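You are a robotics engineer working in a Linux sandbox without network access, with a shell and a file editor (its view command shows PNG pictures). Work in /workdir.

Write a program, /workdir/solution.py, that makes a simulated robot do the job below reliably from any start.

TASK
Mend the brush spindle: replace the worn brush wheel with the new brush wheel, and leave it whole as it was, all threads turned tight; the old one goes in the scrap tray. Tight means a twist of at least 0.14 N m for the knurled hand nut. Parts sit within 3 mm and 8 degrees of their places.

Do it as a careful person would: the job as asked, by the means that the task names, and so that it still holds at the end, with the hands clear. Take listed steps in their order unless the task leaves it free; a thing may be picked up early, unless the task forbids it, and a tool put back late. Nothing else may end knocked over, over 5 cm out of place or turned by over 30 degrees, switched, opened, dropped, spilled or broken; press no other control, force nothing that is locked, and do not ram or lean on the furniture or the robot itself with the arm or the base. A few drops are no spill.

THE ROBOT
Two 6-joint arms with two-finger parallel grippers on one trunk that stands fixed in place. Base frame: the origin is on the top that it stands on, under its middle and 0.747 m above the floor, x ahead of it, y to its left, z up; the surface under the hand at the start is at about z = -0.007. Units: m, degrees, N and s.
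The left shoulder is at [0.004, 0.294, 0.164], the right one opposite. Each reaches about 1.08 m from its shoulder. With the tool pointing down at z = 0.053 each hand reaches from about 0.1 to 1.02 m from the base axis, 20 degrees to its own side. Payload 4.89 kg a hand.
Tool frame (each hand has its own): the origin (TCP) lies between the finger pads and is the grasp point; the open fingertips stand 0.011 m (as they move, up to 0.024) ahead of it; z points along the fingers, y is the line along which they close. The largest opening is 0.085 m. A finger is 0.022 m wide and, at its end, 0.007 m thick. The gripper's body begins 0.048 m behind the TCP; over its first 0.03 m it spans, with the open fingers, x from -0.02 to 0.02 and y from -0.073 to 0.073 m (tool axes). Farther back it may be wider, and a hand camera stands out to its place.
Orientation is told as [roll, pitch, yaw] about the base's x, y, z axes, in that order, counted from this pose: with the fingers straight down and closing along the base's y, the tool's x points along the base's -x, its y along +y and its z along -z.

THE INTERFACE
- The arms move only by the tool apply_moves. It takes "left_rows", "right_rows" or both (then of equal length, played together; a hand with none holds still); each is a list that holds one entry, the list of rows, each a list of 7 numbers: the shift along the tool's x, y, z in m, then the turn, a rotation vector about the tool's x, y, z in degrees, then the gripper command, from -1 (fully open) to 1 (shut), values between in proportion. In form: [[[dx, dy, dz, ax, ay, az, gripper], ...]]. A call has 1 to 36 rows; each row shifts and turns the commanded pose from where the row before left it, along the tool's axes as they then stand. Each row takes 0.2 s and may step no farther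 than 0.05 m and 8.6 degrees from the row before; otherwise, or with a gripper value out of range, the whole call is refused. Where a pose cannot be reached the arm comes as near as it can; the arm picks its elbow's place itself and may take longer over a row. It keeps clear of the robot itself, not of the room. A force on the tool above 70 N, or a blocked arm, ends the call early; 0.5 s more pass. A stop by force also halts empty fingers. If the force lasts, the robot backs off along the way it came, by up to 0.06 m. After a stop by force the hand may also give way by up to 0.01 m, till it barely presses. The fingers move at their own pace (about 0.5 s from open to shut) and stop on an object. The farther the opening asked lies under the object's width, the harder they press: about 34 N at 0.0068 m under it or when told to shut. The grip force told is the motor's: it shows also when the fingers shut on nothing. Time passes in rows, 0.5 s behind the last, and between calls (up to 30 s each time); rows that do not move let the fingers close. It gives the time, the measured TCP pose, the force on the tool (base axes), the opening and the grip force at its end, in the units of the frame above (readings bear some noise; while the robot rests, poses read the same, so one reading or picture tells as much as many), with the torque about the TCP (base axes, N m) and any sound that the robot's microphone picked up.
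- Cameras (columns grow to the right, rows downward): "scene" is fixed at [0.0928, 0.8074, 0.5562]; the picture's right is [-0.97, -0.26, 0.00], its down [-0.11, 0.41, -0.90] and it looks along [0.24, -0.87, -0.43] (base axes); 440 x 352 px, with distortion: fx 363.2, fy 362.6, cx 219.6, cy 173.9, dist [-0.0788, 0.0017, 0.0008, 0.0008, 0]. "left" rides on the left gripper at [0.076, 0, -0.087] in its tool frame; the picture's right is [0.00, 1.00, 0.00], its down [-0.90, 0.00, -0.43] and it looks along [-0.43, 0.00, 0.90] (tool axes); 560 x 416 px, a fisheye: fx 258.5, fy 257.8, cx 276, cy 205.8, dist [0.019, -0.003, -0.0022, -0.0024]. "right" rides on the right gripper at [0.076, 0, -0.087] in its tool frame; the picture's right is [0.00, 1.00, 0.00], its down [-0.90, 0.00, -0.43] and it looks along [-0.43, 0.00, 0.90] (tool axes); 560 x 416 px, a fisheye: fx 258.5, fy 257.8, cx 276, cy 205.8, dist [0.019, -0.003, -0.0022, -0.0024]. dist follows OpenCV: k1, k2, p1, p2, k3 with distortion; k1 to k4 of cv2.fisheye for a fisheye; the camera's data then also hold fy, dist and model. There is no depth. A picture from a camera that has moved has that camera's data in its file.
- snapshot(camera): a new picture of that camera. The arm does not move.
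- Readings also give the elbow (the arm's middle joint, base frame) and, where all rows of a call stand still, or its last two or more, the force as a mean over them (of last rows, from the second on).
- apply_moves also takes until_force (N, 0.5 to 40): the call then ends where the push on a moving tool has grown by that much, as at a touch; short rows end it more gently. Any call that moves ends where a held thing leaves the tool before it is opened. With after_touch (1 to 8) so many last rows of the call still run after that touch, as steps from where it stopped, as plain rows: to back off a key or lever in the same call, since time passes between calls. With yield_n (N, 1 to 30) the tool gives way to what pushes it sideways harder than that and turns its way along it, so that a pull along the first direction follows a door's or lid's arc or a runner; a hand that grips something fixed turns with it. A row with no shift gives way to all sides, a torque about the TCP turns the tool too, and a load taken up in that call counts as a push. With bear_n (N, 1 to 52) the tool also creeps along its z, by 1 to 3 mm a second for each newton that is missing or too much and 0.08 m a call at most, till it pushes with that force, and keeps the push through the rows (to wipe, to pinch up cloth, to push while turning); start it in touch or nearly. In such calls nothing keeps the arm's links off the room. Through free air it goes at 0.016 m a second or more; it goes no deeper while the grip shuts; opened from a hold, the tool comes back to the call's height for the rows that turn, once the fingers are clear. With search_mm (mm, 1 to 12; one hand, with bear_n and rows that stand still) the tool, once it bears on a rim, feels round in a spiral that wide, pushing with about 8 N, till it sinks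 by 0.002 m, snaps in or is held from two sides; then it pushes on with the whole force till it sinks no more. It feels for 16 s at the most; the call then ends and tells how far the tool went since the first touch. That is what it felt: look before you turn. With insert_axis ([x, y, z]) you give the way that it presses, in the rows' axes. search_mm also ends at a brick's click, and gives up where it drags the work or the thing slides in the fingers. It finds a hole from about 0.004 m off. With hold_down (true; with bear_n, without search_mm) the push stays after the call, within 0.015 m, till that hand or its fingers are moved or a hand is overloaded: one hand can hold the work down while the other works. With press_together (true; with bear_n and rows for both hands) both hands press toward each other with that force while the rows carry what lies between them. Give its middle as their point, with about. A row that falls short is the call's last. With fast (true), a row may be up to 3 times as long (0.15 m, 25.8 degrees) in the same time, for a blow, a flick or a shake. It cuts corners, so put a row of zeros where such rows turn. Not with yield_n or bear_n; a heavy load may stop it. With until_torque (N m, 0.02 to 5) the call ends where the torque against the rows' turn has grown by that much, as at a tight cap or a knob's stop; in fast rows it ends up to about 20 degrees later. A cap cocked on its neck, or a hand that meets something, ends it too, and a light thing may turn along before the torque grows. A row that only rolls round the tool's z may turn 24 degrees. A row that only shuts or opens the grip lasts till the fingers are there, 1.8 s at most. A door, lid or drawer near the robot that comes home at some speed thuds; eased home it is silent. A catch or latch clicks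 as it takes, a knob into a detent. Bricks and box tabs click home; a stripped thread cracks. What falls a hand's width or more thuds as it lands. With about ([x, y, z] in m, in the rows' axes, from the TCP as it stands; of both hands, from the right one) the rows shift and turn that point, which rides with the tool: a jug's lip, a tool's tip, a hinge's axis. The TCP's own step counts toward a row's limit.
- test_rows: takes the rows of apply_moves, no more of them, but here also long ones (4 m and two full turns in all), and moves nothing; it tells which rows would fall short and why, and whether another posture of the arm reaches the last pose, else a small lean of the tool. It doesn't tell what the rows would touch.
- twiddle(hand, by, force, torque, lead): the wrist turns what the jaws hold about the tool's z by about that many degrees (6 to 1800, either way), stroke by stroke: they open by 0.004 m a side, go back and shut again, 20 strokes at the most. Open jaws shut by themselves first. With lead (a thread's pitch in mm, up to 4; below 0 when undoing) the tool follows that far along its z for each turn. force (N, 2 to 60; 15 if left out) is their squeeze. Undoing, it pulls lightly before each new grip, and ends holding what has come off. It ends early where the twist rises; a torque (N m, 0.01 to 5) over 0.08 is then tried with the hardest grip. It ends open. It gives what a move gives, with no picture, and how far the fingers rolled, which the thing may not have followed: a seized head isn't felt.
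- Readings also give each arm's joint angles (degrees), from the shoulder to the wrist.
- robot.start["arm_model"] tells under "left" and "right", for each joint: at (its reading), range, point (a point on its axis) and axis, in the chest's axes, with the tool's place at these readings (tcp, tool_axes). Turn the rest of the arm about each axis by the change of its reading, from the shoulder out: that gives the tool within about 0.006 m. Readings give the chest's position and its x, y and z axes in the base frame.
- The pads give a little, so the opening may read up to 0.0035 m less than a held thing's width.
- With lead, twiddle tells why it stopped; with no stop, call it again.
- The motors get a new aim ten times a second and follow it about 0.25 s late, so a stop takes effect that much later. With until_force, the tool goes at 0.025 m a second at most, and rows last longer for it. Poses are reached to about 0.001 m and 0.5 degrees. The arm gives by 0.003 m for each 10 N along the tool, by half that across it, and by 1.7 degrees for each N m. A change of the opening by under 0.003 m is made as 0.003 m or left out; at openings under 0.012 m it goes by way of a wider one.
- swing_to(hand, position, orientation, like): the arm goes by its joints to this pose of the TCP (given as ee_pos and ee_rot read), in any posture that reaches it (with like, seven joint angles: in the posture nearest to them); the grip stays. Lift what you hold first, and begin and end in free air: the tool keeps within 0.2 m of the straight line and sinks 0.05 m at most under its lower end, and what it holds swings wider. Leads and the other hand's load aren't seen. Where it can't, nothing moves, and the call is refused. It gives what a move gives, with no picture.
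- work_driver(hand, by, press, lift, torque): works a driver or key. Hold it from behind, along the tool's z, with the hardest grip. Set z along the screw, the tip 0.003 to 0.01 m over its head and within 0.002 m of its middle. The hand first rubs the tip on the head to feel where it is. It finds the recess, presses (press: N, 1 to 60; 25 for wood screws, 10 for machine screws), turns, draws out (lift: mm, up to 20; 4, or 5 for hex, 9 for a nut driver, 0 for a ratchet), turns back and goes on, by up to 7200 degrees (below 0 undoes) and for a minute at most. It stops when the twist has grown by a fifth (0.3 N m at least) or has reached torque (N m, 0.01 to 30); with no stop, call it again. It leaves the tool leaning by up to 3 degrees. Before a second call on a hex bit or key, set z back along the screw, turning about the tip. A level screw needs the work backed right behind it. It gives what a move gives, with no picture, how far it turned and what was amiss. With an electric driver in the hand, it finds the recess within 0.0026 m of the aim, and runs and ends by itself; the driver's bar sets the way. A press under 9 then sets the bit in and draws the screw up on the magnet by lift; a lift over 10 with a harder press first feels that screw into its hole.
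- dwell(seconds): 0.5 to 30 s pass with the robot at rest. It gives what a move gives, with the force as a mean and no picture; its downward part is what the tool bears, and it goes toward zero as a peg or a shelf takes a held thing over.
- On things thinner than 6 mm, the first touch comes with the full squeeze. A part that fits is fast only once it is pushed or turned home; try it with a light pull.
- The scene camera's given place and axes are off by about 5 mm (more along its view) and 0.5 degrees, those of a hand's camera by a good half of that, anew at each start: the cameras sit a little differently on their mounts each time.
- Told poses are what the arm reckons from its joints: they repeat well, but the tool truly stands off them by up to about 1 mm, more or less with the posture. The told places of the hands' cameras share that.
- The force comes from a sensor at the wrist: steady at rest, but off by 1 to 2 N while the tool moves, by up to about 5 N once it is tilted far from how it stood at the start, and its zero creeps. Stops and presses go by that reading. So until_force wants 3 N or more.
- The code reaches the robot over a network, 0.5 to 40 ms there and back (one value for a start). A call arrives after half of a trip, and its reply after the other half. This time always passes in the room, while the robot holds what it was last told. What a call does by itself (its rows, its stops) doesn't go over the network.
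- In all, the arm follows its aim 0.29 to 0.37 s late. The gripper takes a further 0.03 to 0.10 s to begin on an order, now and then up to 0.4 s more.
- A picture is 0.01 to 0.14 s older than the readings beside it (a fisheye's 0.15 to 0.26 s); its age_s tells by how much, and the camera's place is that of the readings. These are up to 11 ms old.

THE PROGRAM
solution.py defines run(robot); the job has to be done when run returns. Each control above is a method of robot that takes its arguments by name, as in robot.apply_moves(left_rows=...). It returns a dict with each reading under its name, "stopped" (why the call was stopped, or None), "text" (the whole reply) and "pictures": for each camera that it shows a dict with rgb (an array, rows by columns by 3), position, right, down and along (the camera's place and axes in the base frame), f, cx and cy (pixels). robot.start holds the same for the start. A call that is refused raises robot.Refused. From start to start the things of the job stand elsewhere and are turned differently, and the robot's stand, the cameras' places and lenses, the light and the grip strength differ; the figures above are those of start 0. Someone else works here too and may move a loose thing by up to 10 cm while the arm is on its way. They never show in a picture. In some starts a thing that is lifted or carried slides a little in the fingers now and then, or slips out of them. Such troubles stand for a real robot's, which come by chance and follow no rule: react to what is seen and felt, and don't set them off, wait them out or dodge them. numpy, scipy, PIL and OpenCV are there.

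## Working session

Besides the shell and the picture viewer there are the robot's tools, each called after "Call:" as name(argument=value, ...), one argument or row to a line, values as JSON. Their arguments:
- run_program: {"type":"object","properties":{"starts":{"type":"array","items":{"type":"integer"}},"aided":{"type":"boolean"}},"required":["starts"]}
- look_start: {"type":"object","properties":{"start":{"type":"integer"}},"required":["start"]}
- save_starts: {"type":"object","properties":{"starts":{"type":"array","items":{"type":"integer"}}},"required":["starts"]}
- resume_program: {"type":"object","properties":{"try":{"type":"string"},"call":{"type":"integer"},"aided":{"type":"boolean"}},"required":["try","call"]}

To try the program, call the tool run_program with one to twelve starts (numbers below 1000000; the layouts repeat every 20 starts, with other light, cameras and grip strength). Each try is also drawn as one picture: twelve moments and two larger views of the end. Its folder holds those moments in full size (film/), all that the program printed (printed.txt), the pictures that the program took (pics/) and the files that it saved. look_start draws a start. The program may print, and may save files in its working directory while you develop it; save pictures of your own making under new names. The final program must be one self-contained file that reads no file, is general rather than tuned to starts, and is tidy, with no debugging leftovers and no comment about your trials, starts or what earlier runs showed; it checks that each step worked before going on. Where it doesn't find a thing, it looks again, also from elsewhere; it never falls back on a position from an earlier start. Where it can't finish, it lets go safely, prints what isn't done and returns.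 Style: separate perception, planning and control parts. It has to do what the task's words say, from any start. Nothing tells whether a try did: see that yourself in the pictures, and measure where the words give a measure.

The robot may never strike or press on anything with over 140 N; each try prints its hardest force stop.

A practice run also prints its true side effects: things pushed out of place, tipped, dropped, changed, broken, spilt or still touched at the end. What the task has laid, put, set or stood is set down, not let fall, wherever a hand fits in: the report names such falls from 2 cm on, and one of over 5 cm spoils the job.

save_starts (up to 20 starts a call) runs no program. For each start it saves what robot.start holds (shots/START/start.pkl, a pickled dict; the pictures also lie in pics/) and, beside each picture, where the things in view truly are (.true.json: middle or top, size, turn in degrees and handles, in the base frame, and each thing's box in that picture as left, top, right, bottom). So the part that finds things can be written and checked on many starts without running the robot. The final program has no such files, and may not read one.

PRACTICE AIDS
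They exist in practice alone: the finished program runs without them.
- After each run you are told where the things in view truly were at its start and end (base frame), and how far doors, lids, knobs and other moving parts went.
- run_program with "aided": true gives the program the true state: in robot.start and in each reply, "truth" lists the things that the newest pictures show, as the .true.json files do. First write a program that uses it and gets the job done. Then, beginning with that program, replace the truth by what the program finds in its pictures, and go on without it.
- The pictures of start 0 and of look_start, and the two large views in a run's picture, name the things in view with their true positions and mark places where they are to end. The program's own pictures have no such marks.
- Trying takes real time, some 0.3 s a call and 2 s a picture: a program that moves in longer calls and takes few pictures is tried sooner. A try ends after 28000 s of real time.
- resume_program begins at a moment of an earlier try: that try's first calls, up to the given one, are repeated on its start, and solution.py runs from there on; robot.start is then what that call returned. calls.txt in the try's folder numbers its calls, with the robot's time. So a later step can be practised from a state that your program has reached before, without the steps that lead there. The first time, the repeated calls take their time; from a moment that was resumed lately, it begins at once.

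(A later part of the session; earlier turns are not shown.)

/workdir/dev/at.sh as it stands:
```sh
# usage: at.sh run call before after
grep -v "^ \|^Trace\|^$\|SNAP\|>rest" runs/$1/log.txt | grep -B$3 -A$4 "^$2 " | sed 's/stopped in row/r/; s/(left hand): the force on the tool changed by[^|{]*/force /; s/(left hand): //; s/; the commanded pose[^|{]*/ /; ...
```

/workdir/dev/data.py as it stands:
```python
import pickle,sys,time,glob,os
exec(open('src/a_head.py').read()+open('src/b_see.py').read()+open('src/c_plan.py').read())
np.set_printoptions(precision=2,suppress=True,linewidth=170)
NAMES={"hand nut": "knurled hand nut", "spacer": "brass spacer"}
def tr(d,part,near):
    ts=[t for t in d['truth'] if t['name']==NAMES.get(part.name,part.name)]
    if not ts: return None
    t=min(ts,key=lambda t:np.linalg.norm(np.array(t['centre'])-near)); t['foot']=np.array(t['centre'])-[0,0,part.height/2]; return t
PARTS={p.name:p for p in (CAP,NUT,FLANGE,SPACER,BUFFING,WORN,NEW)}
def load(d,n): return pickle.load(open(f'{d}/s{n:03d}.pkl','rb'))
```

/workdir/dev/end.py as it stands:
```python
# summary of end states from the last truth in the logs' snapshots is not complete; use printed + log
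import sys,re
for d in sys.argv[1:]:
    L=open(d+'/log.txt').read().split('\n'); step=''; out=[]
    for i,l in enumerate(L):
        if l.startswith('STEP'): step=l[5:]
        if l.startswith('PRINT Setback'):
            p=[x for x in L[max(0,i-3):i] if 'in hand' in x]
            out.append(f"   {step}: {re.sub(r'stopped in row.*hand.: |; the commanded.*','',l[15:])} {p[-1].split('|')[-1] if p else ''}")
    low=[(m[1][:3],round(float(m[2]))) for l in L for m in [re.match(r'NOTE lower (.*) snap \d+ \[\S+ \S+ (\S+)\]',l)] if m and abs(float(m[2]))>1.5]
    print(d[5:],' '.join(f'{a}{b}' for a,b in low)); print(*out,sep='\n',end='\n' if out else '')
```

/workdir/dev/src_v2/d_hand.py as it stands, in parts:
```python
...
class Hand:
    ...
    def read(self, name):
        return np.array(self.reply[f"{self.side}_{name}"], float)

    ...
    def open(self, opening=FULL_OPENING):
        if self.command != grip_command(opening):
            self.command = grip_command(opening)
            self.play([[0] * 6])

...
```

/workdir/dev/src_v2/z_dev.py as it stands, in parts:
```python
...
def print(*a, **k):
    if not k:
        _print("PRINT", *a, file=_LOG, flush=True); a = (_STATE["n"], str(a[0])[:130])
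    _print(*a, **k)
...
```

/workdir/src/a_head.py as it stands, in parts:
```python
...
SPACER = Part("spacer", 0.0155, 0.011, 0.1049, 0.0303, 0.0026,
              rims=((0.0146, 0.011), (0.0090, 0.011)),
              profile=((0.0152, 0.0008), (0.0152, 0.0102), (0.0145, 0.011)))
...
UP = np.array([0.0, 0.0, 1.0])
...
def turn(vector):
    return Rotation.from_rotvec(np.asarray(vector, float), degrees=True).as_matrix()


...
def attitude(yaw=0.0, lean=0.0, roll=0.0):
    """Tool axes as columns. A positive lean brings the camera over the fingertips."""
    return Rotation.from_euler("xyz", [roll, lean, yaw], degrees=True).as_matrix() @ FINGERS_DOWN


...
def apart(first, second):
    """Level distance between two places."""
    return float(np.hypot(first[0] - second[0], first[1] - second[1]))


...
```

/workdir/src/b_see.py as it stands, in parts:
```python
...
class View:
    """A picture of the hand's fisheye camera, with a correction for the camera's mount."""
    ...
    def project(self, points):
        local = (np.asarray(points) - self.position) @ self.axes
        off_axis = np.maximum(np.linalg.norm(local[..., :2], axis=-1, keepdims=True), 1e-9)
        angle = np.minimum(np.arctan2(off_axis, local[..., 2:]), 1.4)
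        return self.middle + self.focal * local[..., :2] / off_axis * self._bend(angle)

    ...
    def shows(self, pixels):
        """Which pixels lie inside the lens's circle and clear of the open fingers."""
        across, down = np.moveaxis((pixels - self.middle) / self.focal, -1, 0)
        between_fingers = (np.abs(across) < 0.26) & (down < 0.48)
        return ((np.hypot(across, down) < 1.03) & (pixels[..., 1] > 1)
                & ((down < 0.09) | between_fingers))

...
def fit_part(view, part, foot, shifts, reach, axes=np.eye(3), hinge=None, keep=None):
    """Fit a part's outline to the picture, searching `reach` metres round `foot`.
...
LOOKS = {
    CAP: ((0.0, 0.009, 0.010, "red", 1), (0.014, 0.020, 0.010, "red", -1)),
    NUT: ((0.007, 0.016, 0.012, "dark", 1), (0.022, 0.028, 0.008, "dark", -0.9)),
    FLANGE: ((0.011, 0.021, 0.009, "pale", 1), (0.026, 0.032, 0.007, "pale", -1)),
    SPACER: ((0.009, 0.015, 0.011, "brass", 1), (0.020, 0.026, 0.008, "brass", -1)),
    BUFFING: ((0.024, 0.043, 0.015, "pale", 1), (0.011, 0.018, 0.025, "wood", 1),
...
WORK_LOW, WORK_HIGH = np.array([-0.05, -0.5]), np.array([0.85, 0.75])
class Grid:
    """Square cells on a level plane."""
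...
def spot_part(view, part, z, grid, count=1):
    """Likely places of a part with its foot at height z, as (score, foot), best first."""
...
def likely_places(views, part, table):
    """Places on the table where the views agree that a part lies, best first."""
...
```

```bash
cd /workdir; python3 dev/end.py runs/026* | cut -c1-150; sh dev/at.sh 026_start39 276 14 6; sh dev/at.sh 026_start41 229 12 8
```

```text
026_start27 new16
026_start35 new53
026_start36 end4
   take off the clamp flange: the held thing left the tool  in hand [84.3 -29.6 -180.9] t172
   take off the spacer: the spacer slipped out of the fingers 
   fit the spacer and the buffing wheel: the held thing left the tool 
026_start37 new46
   fit the spacer and the buffing wheel: the held thing left the tool  in hand [3.2 -29.1 -158.4] t0
   fit the clamp flange: the held thing left the tool  in hand [0.6 1.8 -185.5] t0
026_start38 
026_start39 
   fit the new brush wheel: the held thing left the tool  in hand [5.6 14.0 -181.3] t0
   fit the spacer and the buffing wheel: the spacer slid in the fingers  in hand [-0.2 -0.5 -5.0] t0
   fit the spacer and the buffing wheel: the held thing left the tool  in hand [-9.0 25.6 -31.3] t40
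   fit the spacer and the buffing wheel: the spacer was not found where it can be gripped 
   fit the spacer and the buffing wheel: the spacer was not found where it can be gripped 
   fit the spacer and the buffing wheel: the spacer was not found where it can be gripped 
   fit the spacer and the buffing wheel: the spacer was not found where it can be gripped 
   fit the spacer and the buffing wheel: the spacer was not found where it can be gripped 
   fit the spacer and the buffing wheel: the spacer was not found where it can be gripped 
026_start40 new19
026_start41 new57 new6 new5 new31
   fit the new brush wheel: the new brush wheel did not go down the shaft  in hand [0.7 0.4 -5.9] t0
   fit the new brush wheel: the new brush wheel slipped out of the fingers  in hand [-4.1 1.6 -16.1] t0
026_start42 new48
026_start43 spa39 han15
   take off the clamp flange: the clamp flange slipped in the fingers  in hand [-0.3 0.7 -43.3] t0
   fit the spacer and the buffing wheel: the held thing left the tool  in hand [0.4 12.8 -176.6] t0
026_start44 spa22
026_start45 new34
   fit the spacer and the buffing wheel: the spacer slid in the fingers  in hand [-0.6 0.4 -3.8] t1
262 t404.5 approach>feel [550.1 419.6 25.6] [0.0 0.0 -89.9] F [-0.3 -0.1 0.1] Tz 0.01 op 0.0485 0.1 
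263 t406.3 shut_on>open [550.1 419.5 25.6] [0.0 0.0 -89.9] F [-0.1 -0.1 0.3] Tz 0.02 op 0.03 31.9 
NOTE hold spacer snap 40 [0.0 0.1 0.0] sup 0.88 vs truth [-0.0 0.9 0.0] tilt 0 yaw -141.0
266 TEST every row is in reach
267 t411.8 travel>move [444.4 301.4 213.6] [0.0 -0.2 0.0] F [0.4 0.1 -0.9] Tz 0.01 op 0.0295 30.8 | in hand [-0.1 -0.4 -5.0] t0
NOTE hold spacer snap 41 [-3.5 0.0 0.0] sup 0.71 vs truth [-3.3 0.5 5.0] tilt 0 yaw -46.0
PRINT Setback: the spacer slid in the fingers
270 t413.7 lift_off>feel [444.5 301.5 213.6] [0.0 -0.2 0.0] F [0.5 0.2 -0.7] Tz -0.01 op 0.0295 30.2 | in hand [3.3 -0.5 -5.0] t0
271 TEST every row is in reach
272 t416.5 travel>move [293.9 140.2 65.6] [-0.1 -0.2 0.0] F [-0.3 -0.1 -0.1] Tz 0.02 op 0.0295 30.5 | in hand [3.9 -0.2 -5.0] t0
273 t418.2 touch_down>feel [294.0 140.1 41.3] [0.0 -0.2 0.0] F [-0.1 0.4 -0.2] Tz 0.03 op 0.0295 30.8 | in hand [3.8 -0.1 -4.7] t0
274 t420.5 touch_down>feel [294.3 139.7 29.9] [0.0 -0.2 0.0] F [0.2 0.4 0.7] Tz 0.01 op 0.0295 31.0 STOP r 9 force | in hand [3.5 0.3 -4.3] t0
NOTE set spacer snap 41 [0.4 -0.3 4.3] sup 0.00 vs truth [0.3 -0.3 30.4] tilt 0 yaw -46.0
275 TEST every row is in reach
276 t425.9 travel>move [534.0 520.4 65.9] [0.0 0.3 0.0] F [0.3 0.1 0.1] Tz 0.01 op 0.0 25.8 STOP r 21 the held thing left the tool | in hand [-9.0 25.6 -31.3] t40
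PRINT Setback: r 21 the held thing left the tool 
277 t427.0 let_go>open [534.0 520.3 65.5] [0.0 0.3 0.0] F [0.2 0.0 -0.1] Tz 0.02 op 0.018 0.0 
278 t428.1 let_go>move [534.3 520.1 115.9] [0.0 0.2 0.0] F [0.2 -0.1 0.2] Tz -0.01 op 0.018 0.0 
279 t429.4 let_go>open [534.3 520.1 115.9] [0.0 0.2 0.0] F [0.3 -0.2 -0.1] Tz -0.01 op 0.0852 0.0 
280 t432.2 travel>move [444.4 302.0 215.2] [0.0 0.2 0.0] F [0.1 0.5 -0.6] Tz 0.03 op 0.0852 0.0 
NOTE spindle new brush wheel snap 42 [0.1 -0.4 0.0] sup 0.84 vs truth [-0.6 0.0 -0.1] tilt 0 yaw 128.0
217 t321.6 approach>feel [233.1 302.9 40.6] [-0.2 30.0 -0.1] F [0.4 0.3 1.1] Tz 0.0 op 0.0572 0.0 
218 t323.3 shut_on>open [233.2 303.1 40.8] [-0.2 30.0 -0.1] F [1.2 0.2 1.4] Tz 0.0 op 0.0376 34.6 
NOTE hold new brush wheel snap 32 [0.1 0.0 0.0] sup 0.98 vs truth [0.9 -0.0 0.6] tilt 0 yaw -106.0
221 TEST every row is in reach
222 t332.4 travel>move [374.6 132.5 240.7] [0.3 30.1 16.7] F [1.1 0.9 -0.1] Tz 0.02 op 0.0372 33.0 | in hand [1.7 0.4 -6.5] t3
223 t334.9 travel>move [434.6 60.1 240.2] [0.1 30.1 23.7] F [1.3 0.9 0.3] Tz -0.02 op 0.0372 33.4 | in hand [1.5 0.4 -6.0] t3
NOTE hold new brush wheel snap 33 [-0.3 -0.1 0.0] sup 0.58 vs truth [-1.7 -0.9 6.0] tilt 3 yaw -81.0
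226 t336.8 bring_over_pin>move [435.1 61.2 234.6] [0.2 30.1 23.7] F [0.7 0.7 0.5] Tz 0.01 op 0.0372 33.3 | in hand [2.3 0.0 -6.4] t3
227 t343.5 slide_down>feel [435.1 60.8 177.6] [0.1 30.1 23.6] F [1.4 0.4 0.1] Tz -0.01 op 0.0372 32.6 STOP r 31 force | in hand [0.2 0.3 -5.4] t4
NOTE lower new brush wheel snap 33 [-0.0 0.0 56.9] sup 0.00 vs truth [0.1 -0.2 5.4] tilt 4 yaw -81.0
228 t349.9 slide_down>feel [434.4 60.2 126.3] [0.5 29.7 23.3] F [1.1 -0.8 2.3] Tz -0.1 op 0.0372 33.4 STOP r 30 force | in hand [0.8 0.3 -6.1] t1
NOTE lower new brush wheel snap 33 [-0.6 -0.7 5.6] sup 0.00 vs truth [-0.5 -0.9 6.1] tilt 1 yaw -82.0
229 t351.2 slide_down>feel [434.2 60.4 126.2] [0.0 29.4 23.1] F [1.0 -1.0 2.4] Tz -0.1 op 0.0372 33.4 STOP r 4 force | in hand [0.7 0.4 -5.9] t0
NOTE lower new brush wheel snap 33 [-0.6 -0.4 5.4] sup 0.00 vs truth [-0.5 -0.6 5.9] tilt 0 yaw -82.0
PRINT Setback: the new brush wheel did not go down the shaft
230 t356.4 lift_off>feel [434.5 60.2 239.6] [0.0 29.4 23.1] F [1.4 0.5 0.0] Tz -0.05 op 0.0372 33.4 | in hand [1.4 0.3 -6.3] t0
231 TEST every row is in reach
232 t364.4 travel>move [195.4 -77.9 102.2] [0.3 30.0 23.2] F [0.7 0.2 0.9] Tz -0.02 op 0.0372 33.2 | in hand [1.1 0.5 -6.0] t1
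233 t365.4 travel>move [195.6 -78.0 79.8] [0.2 30.0 23.2] F [2.0 0.8 0.6] Tz -0.03 op 0.0372 33.6 | in hand [0.9 0.8 -5.6] t1
234 t367.4 touch_down>feel [195.5 -77.8 56.3] [0.2 30.0 23.2] F [1.1 0.2 0.3] Tz -0.04 op 0.0 24.4 STOP r 5 the held thing left the tool | in hand [-4.1 1.6 -16.1] t0
PRINT Setback: the new brush wheel slipped out of the fingers
```

View /workdir/runs/026_start39/film.png

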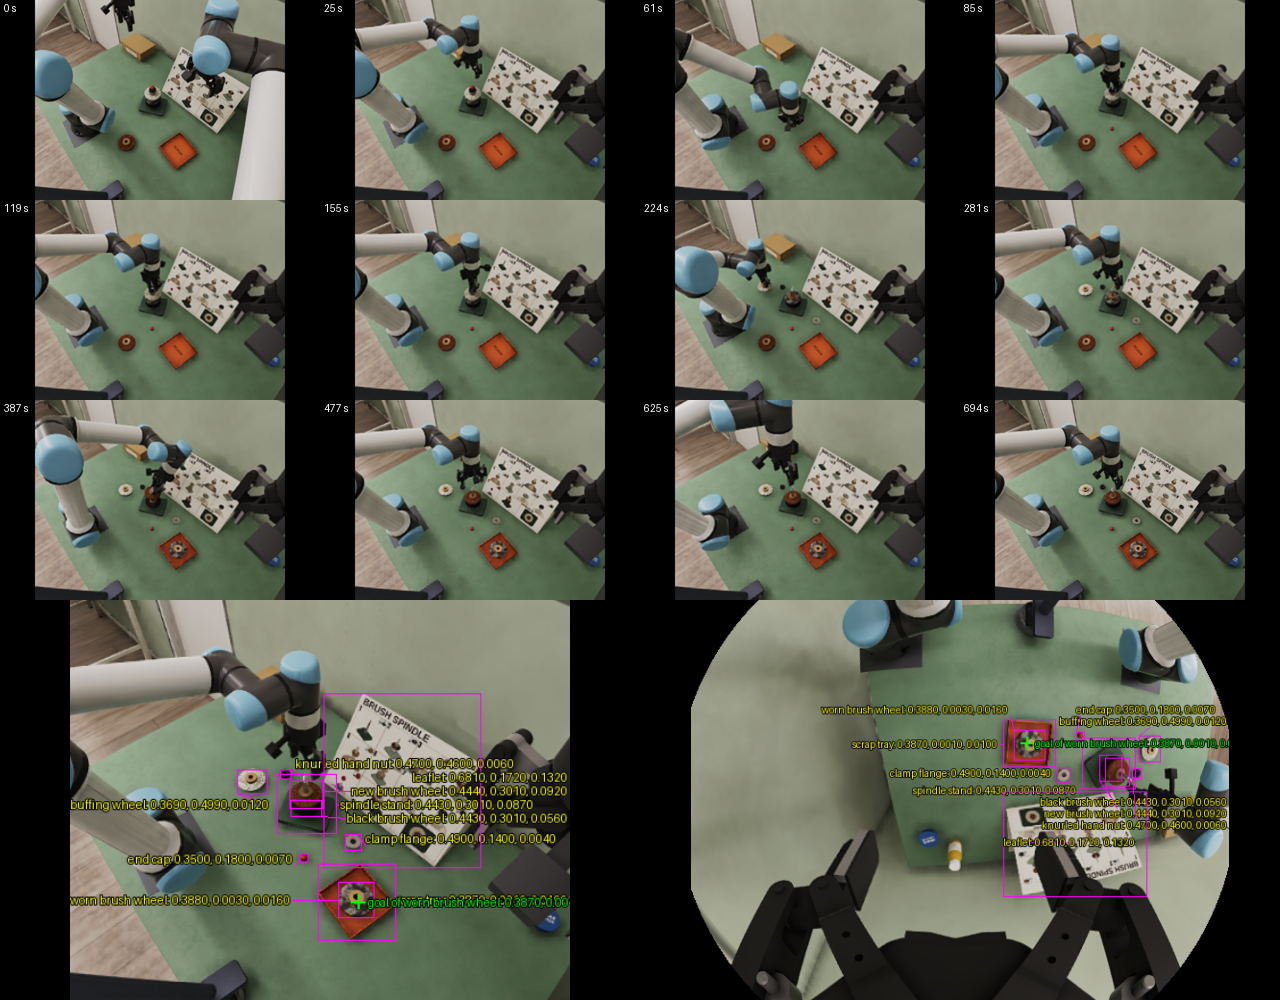

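```bash
cd /workdir; cat > dev/t15.py <<'E'
exec(open('dev/data.py').read())
def crop(p,c,r=45,k=3):
    v=View(p,p['mount']); u=v.project(np.array(c)).astype(int)
    im=cv2.copyMakeBorder(np.asarray(p['rgb'])[...,::-1].copy(),200,200,200,200,0)
    return cv2.resize(im[u[1]+200-r:u[1]+200+r,u[0]+200-r:u[0]+200+r],(240,240),interpolation=cv2.INTER_CUBIC)
if __name__=='__main__' and len(sys.argv)==1:
  ims=[]
  for d,name,keys in (('runs/026_start36','clamp flange',('sight_loose',)),('runs/026_start39','brass spacer',('whereabouts',))):
    n=0
    for f in sorted(glob.glob(d+'/s0*.pkl')):
        p=pickle.load(open(f,'rb'))
        for t in p['truth']:
            if t['name']==name and any(k in p['who'] for k in keys) and t['centre'][2]<0.03 and (name!='clamp flange' or apart(t['centre'],p['ee_pos'])<0.03):
                if n<4: print(f,t['centre'],t['tilt'],t['yaw'],t.get('size')); ims.append(crop(p,t['centre'],60 if name=='clamp flange' else 25))
                n+=1
  p=load('runs/026_start27',0)
  for f in sorted(glob.glob('runs/026_start27/s0*.pkl')):
        p=pickle.load(open(f,'rb'))
        for t in p['truth']:
            if t['name']=='clamp flange' and 'sight_loose' in p['who'] and apart(t['centre'],p['ee_pos'])<0.03: ims.append(crop(p,t['centre'],60))
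  ims=(ims+[ims[0]*0]*10)[:10]
  cv2.imwrite('v/m.png',np.vstack([np.hstack(ims[:5]),np.hstack(ims[5:])]))
E
python3 dev/t15.py; grep "NOTE.*flange" runs/026_start36/log.txt | cut -c1-140
```

```text
runs/026_start36/s022.pkl [0.24, 0.008, 0.001] 180 163.0 [0.045, 0.045, 0.009]
runs/026_start39/s045.pkl [0.684, 0.671, 0.014] 90 35.0 [0.031, 0.031, 0.011]
runs/026_start39/s046.pkl [0.684, 0.671, 0.014] 90 35.0 [0.031, 0.031, 0.011]
runs/026_start39/s047.pkl [0.684, 0.671, 0.014] 90 35.0 [0.031, 0.031, 0.011]
runs/026_start39/s048.pkl [0.684, 0.671, 0.014] 90 35.0 [0.031, 0.031, 0.011]
NOTE spindle clamp flange snap 14 [-0.5 0.2 0.0] sup 0.76 vs truth [0.1 -0.0 0.3] tilt 0 yaw -139.0
NOTE spindle clamp flange snap 16 [-3.0 -0.2 0.0] sup 0.59 vs truth [112.6 75.6 141.3] tilt 180 yaw 163.0
NOTE spindle clamp flange snap 17 [-0.7 -3.2 0.0] sup 0.68 vs truth [114.8 72.5 141.3] tilt 180 yaw 163.0
NOTE spindle clamp flange snap 18 [-12.6 28.8 0.0] sup 0.54 vs truth [103.0 104.5 141.3] tilt 180 yaw 163.0
NOTE table clamp flange snap 22 [-0.5 -0.1 0.0] sup 0.72 vs truth [-0.5 0.7 0.5] tilt 180 yaw 163.0
NOTE set clamp flange snap 22 [0.7 -0.9 -0.0] sup 0.00 vs truth [0.1 0.0 23.1] tilt 180 yaw 119.0
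NOTE table clamp flange snap 23 [0.9 -0.7 0.0] sup 0.64 
NOTE table clamp flange snap 63 [-0.1 -0.0 0.0] sup 0.76 
NOTE hold clamp flange snap 64 [-0.0 0.0 0.0] sup 0.87 vs truth [0.0 0.1 0.5] tilt 180 yaw 119.0
NOTE hold clamp flange snap 65 [0.1 0.0 0.0] sup 0.83 vs truth [-0.3 -0.1 -0.2] tilt 180 yaw 134.0
NOTE lower clamp flange snap 65 [-0.0 0.1 -0.0] sup 0.00 vs truth [-0.4 -0.1 0.3] tilt 180 yaw 134.0
```

View /workdir/v/m.png

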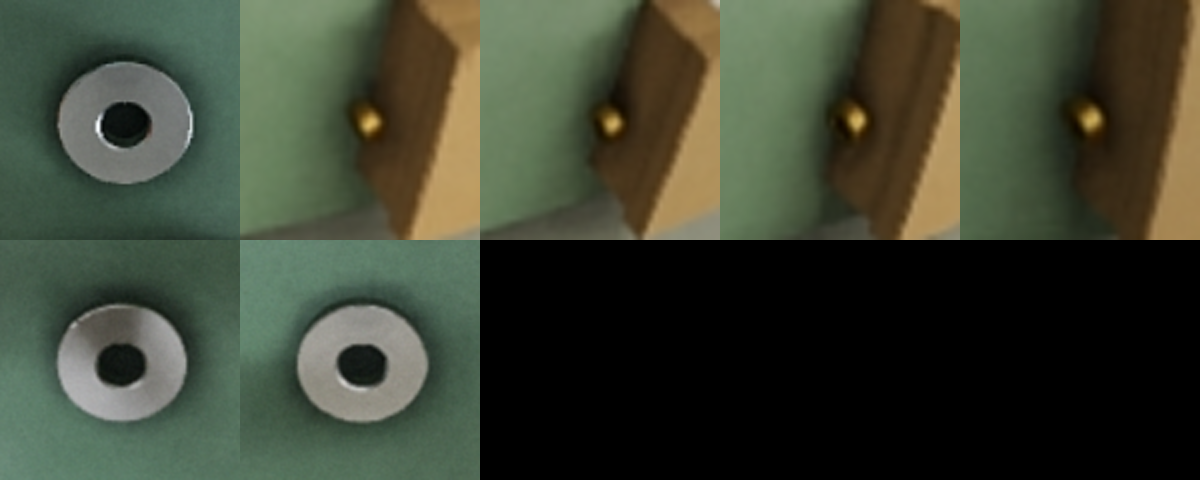

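```bash
cd /workdir; cat > dev/t16.py <<'E'
import sys; sys.argv.append('x'); exec(open('dev/t15.py').read())
rows=[]
for d in ('runs/026_start36','runs/026_start27','runs/026_start38','runs/026_start42'):
    C=[]
    for f in sorted(glob.glob(d+'/s0*.pkl')):
        p=pickle.load(open(f,'rb'))
        for t in p['truth']:
            if t['name']=='clamp flange':
                c=np.array(t['centre']); v=View(p,p['mount']); dv=c-v.position; dist=np.linalg.norm(dv); el=np.degrees(np.arcsin(-dv[2]/dist))
                if v.shows(v.project(c[None]))[0] and (d[-2:]!='36' or t['tilt']>90) and c[2]<0.03: C.append((dist/np.cos(np.radians(el))**1.5,f,el,dist,crop(p,c,int(0.032*258/dist))))
    C.sort(key=lambda c:c[0]); print([(c[1][-7:-4],round(c[2]),round(c[3],2)) for c in C[:5]])
    rows.append(np.hstack([c[-1] for c in C[:5]]))
cv2.imwrite('v/m.png',np.vstack(rows))
E
python3 dev/t16.py
```

```text
[('064', 55, np.float64(0.13)), ('022', 65, np.float64(0.17)), ('018', 60, np.float64(0.34)), ('019', 56, np.float64(0.64)), ('017', 73, np.float64(0.31))]
[('042', 53, np.float64(0.13)), ('032', 39, np.float64(0.24)), ('031', 44, np.float64(0.26)), ('030', 47, np.float64(0.28)), ('041', 63, np.float64(0.18))]
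[('042', 53, np.float64(0.13)), ('039', 42, np.float64(0.18)), ('038', 49, np.float64(0.2)), ('018', 52, np.float64(0.21)), ('037', 52, np.float64(0.21))]
[('045', 52, np.float64(0.13)), ('038', 59, np.float64(0.12)), ('026', 52, np.float64(0.25)), ('015', 63, np.float64(0.17)), ('044', 63, np.float64(0.17))]
```

View /workdir/v/m.png

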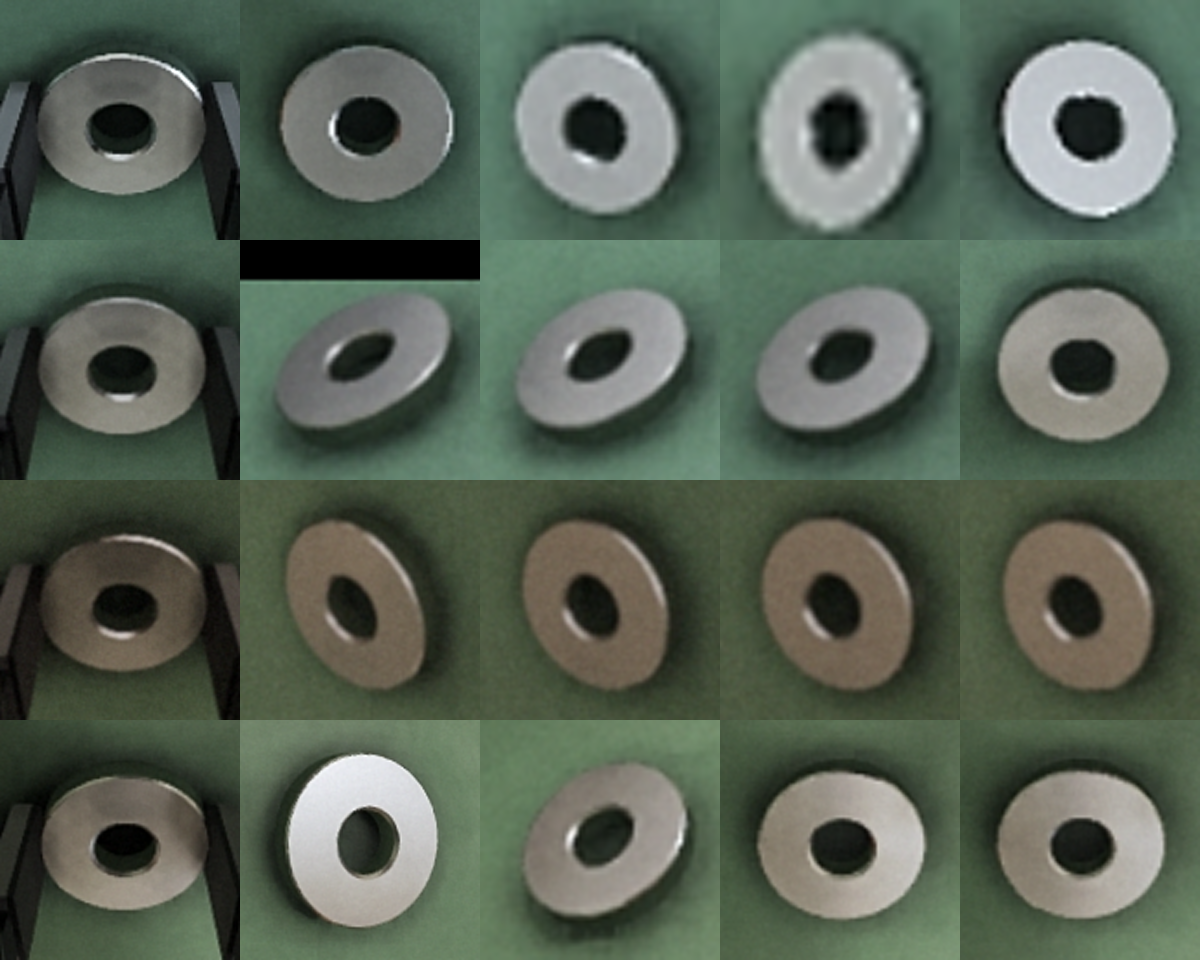

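```bash
cd /workdir; cat > dev/t17.py <<'E'
exec(open('dev/data.py').read())
from collections import defaultdict
R=defaultdict(list)
for d in sorted(glob.glob('runs/02[356]*')):
    first=None
    for f in sorted(glob.glob(d+'/s0*.pkl')):
        p=pickle.load(open(f,'rb'))
        if 'see_hold' not in p['who'] or not p.get('hold'): first=None; continue
        part=PARTS[p['hold'][0][0]]; Rr=attitude(*p['ee_rot'][::-1]); foot=np.array(p['ee_pos'])+Rr@p['hold'][1]
        if abs(p['opening']-part.width)>0.003: continue
        v=View(p,p['mount']); along,across,_=turn(p['ee_rot'][2]*UP).T
        keep=lambda o: np.abs(o@across)<0.4*part.width
        s1=fit_part(v,part,foot,[along],0.006,keep=keep); s2=fit_part(v,part,foot,[along,UP],0.006,keep=keep); s2=fit_part(v,part,s2.foot,[along,UP],0.002,keep=keep); sz=fit_part(v,part,foot,[UP],0.006,keep=keep)
        t=tr(p,part,foot)
        if t is None: continue
        g=lambda x:np.array([(x-foot)@along,(x-foot)[2]])*1000
        if first is None: first=(g(t['foot'])-g(s1.foot),g(s2.foot)-g(s1.foot)); continue
        T=g(t['foot'])-first[0]; E=g(s2.foot)-first[1]
        R[part.name].append([*(E-T),*(g(s2.foot)-T)])
        if abs(T[1])>1.5 or abs(E[1])>1.5: print(d[5:],part.name,'true',T,'tilt',t['tilt'],'2dof',g(s2.foot),f'{s2.support:.2f}','1dof',g(s1.foot),f'{s1.support:.2f}','z',g(sz.foot),f'{sz.support:.2f}')
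        first=None
for k,r in R.items():
    r=np.array(r); print(k,len(r),'mean',r.mean(0),'sd',r.std(0),'max',abs(r).max(0))
E
python3 dev/t17.py
```

```text
023_start15 clamp flange true [-0.32  0.6 ] tilt 0 2dof [-0.69  0.26] 0.75 1dof [-0.55  0.  ] 0.77 z [ 0.   -0.72] 0.80
023_start15 end cap true [-0.79 -0.41] tilt 1 2dof [ 0.64 -1.48] 0.93 1dof [-0.46  0.  ] 0.91 z [ 0.   -0.67] 0.91
023_start2 clamp flange true [ 0.68 -0.2 ] tilt 0 2dof [0.03 0.25] 0.93 1dof [0.2 0. ] 0.91 z [0.   0.27] 0.91
023_start2 end cap true [-0.81 -0.  ] tilt 1 2dof [-0.28 -0.37] 0.93 1dof [-0.55  0.  ] 0.93 z [ 0.   -0.77] 0.95
023_start5 clamp flange true [-0.76 -0.3 ] tilt 0 2dof [-0.96  0.19] 0.76 1dof [-0.84  0.  ] 0.73 z [ 0.   -0.91] 0.79
023_start5 end cap true [-0.68  0.2 ] tilt 0 2dof [ 0.71 -1.04] 0.98 1dof [-0.08  0.  ] 0.96 z [ 0.   -0.15] 0.98
025_start20 clamp flange true [ 0.27 -0.3 ] tilt 0 2dof [-0.29 -0.8 ] 0.59 1dof [-0.71  0.  ] 0.65 z [ 0.   -1.18] 0.59
025_start20 hand nut true [-1.62  4.3 ] tilt 0 2dof [1.84 1.13] 1.00 1dof [2.66 0.  ] 0.95 z [0.   3.26] 0.70
025_start21 end cap true [-0.08 -0.7 ] tilt 0 2dof [-0.22 -0.38] 0.98 1dof [-0.48  0.  ] 0.98 z [ 0.   -0.66] 0.98
025_start24 spacer true [0.62 0.1 ] tilt 0 2dof [ 1.86 -2.11] 0.87 1dof [0.28 0.  ] 0.82 z [0.   0.18] 0.80
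025_start24 clamp flange true [-0.41 -0.5 ] tilt 0 2dof [-0.52  0.57] 0.74 1dof [-0.13  0.  ] 0.74 z [ 0.   -0.12] 0.75
025_start24 end cap true [-0.23 -0.  ] tilt 0 2dof [ 0.6  -0.86] 0.95 1dof [-0.02  0.  ] 0.95 z [ 0.   -0.08] 0.95
025_start30 end cap true [-0.26  0.8 ] tilt 1 2dof [-0.65  0.45] 0.93 1dof [-0.33  0.  ] 0.91 z [ 0.   -0.42] 0.91
025_start31 end cap true [ 0.08 -0.  ] tilt 0 2dof [ 0.2  -0.79] 0.98 1dof [-0.4  0. ] 0.98 z [ 0.   -0.56] 0.98
025_start32 end cap true [ 0.35 -0.4 ] tilt 0 2dof [ 0.23 -0.42] 0.91 1dof [-0.04  0.  ] 0.91 z [ 0.   -0.07] 0.91
025_start33 clamp flange true [-0.11 -6.2 ] tilt 1 2dof [-1.28 -4.1 ] 0.81 1dof [-3.76  0.  ] 0.51 z [ 0.   -5.79] 0.72
025_start33 end cap true [ 0.9 -0.1] tilt 0 2dof [ 0.16 -0.03] 0.93 1dof [0.13 0.  ] 0.93 z [0.  0.2] 0.91
025_start34 spacer true [0.08 0.5 ] tilt 0 2dof [ 1.48 -2.  ] 0.88 1dof [0.06 0.  ] 0.83 z [ 0.   -0.01] 0.82
026_start27 end cap true [-0.   0.9] tilt 0 2dof [0.26 0.15] 0.98 1dof [0.35 0.  ] 1.00 z [0.   0.47] 1.00
026_start39 spacer true [-1.09 -5.  ] tilt 0 2dof [ 1.66 -5.96] 0.87 1dof [-3.5  0. ] 0.71 z [ 0.   -4.09] 0.74
026_start41 new brush wheel true [ 2.48 -5.41] tilt 3 2dof [ 1.22 -5.48] 1.00 1dof [-0.33  0.  ] 0.60 z [ 0.   -1.07] 0.50
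026_start41 end cap true [0.3 0.1] tilt 0 2dof [ 0.64 -0.51] 0.98 1dof [0.27 0.  ] 0.95 z [0.   0.35] 0.95
026_start42 end cap true [0.22 0.59] tilt 0 2dof [ 0.33 -0.25] 0.96 1dof [0.15 0.  ] 0.96 z [0.   0.16] 0.96
026_start45 spacer true [ 0.33 -3.2 ] tilt 1 2dof [ 1.2  -4.99] 0.86 1dof [-3.22  0.  ] 0.67 z [ 0.   -3.58] 0.76
026_start45 end cap true [ 0.1 -0.7] tilt 0 2dof [ 0.29 -1.04] 0.95 1dof [-0.47  0.  ] 0.98 z [ 0.   -0.66] 0.98
new brush wheel 28 mean [0.03 0.19 0.04 0.07] sd [0.52 0.48 0.5  0.55] max [1.3  0.99 1.26 1.45]
spacer 27 mean [ 0.68 -1.    1.14 -1.6 ] sd [0.68 0.62 0.6  0.65] max [2.49 2.01 2.75 2.91]
buffing wheel 25 mean [-0.03 -0.05 -0.23  0.24] sd [0.56 0.57 0.52 0.58] max [1.22 1.44 1.23 1.75]
clamp flange 27 mean [-0.91  0.96 -0.25  0.12] sd [0.98 1.17 0.61 0.7 ] max [3.35 4.14 1.17 2.1 ]
hand nut 27 mean [ 0.51 -0.36  1.71 -2.05] sd [0.95 0.55 0.96 0.64] max [2.42 1.31 3.46 3.27]
end cap 26 mean [-1.04  1.66  0.51 -0.71] sd [0.94 1.12 0.73 0.97] max [2.56 4.11 2.03 3.36]
```

```bash
cd /workdir; sh dev/at.sh 026_start39 281 0 16 | cut -c1-140; cat > dev/t18.py <<'E'
exec(open('dev/data.py').read())
P=[load('runs/026_start39',n) for n in range(42,60)]
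P=[p for p in P if 'look_round' in p['who']][:6]; V=[View(p,p['mount']) for p in P]; tab=P[0]['spindle'][2]
grid = Grid(WORK_LOW, WORK_HIGH, 0.0025)
for inner in (0.009,0.0):
    LOOKS[SPACER]=((inner, 0.015, 0.011, "brass", 1), (0.020, 0.026, 0.008, "brass", -1))
    for v in V: print([(round(s,2),f[:2].round(2).tolist()) for s,f in spot_part(v,SPACER,tab,grid,5)])
    print(likely_places(V,SPACER,tab))
E
python3 dev/t18.py
```

```text
[(0.47, [0.39, -0.0]), (0.42, [0.74, 0.3]), (0.41, [0.47, 0.29]), (0.29, [0.37, 0.5]), (0.29, [0.58, 0.7])]
[(0.46, [0.47, 0.32]), (0.41, [0.39, -0.0]), (0.35, [0.37, 0.5]), (0.28, [0.74, 0.36]), (0.27, [0.52, 0.32])]
[(0.55, [0.49, 0.35]), (0.46, [0.39, 0.0]), (0.43, [0.37, 0.5]), (0.29, [0.49, 0.4])]
[(0.52, [0.67, 0.74]), (0.51, [0.6, 0.67]), (0.51, [0.67, 0.67]), (0.46, [0.46, 0.37]), (0.4, [0.61, 0.73])]
[(0.55, [0.68, 0.67]), (0.51, [0.71, 0.74]), (0.51, [0.6, 0.68]), (0.43, [0.71, 0.69]), (0.43, [0.7, 0.35])]
[(0.56, [0.68, 0.67]), (0.5, [0.6, 0.68]), (0.49, [0.39, -0.01]), (0.45, [0.61, 0.73]), (0.44, [0.6, 0.71])]
[array([ 0.39, -0.  , -0.  ]), array([ 0.68,  0.67, -0.  ]), array([ 0.6 ,  0.68, -0.  ]), array([ 0.37,  0.5 , -0.  ]), array([ 0.61,  0.73, -0.  ])]
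[(0.49, [0.39, -0.01]), (0.41, [0.47, 0.29]), (0.39, [0.73, 0.3]), (0.38, [0.37, 0.5]), (0.32, [0.59, 0.7])]
[(0.5, [0.39, -0.0]), (0.45, [0.47, 0.32]), (0.35, [0.37, 0.5]), (0.29, [0.81, 0.32]), (0.26, [0.74, 0.35])]
[(0.51, [0.49, 0.35]), (0.49, [0.39, 0.0]), (0.39, [0.37, 0.5])]
[(0.55, [0.67, 0.67]), (0.53, [0.6, 0.67]), (0.53, [0.67, 0.74]), (0.44, [0.46, 0.37]), (0.42, [0.61, 0.74])]
[(0.56, [0.68, 0.67]), (0.52, [0.6, 0.68]), (0.52, [0.71, 0.74]), (0.44, [0.39, -0.0]), (0.43, [0.71, 0.69])]
[(0.62, [0.68, 0.67]), (0.5, [0.6, 0.68]), (0.49, [0.39, -0.01]), (0.45, [0.6, 0.71]), (0.44, [0.61, 0.73])]
[array([ 0.39, -0.  , -0.  ]), array([ 0.68,  0.67, -0.  ]), array([ 0.6 ,  0.68, -0.  ]), array([ 0.37,  0.5 , -0.  ]), array([ 0.61,  0.73, -0.  ])]
```

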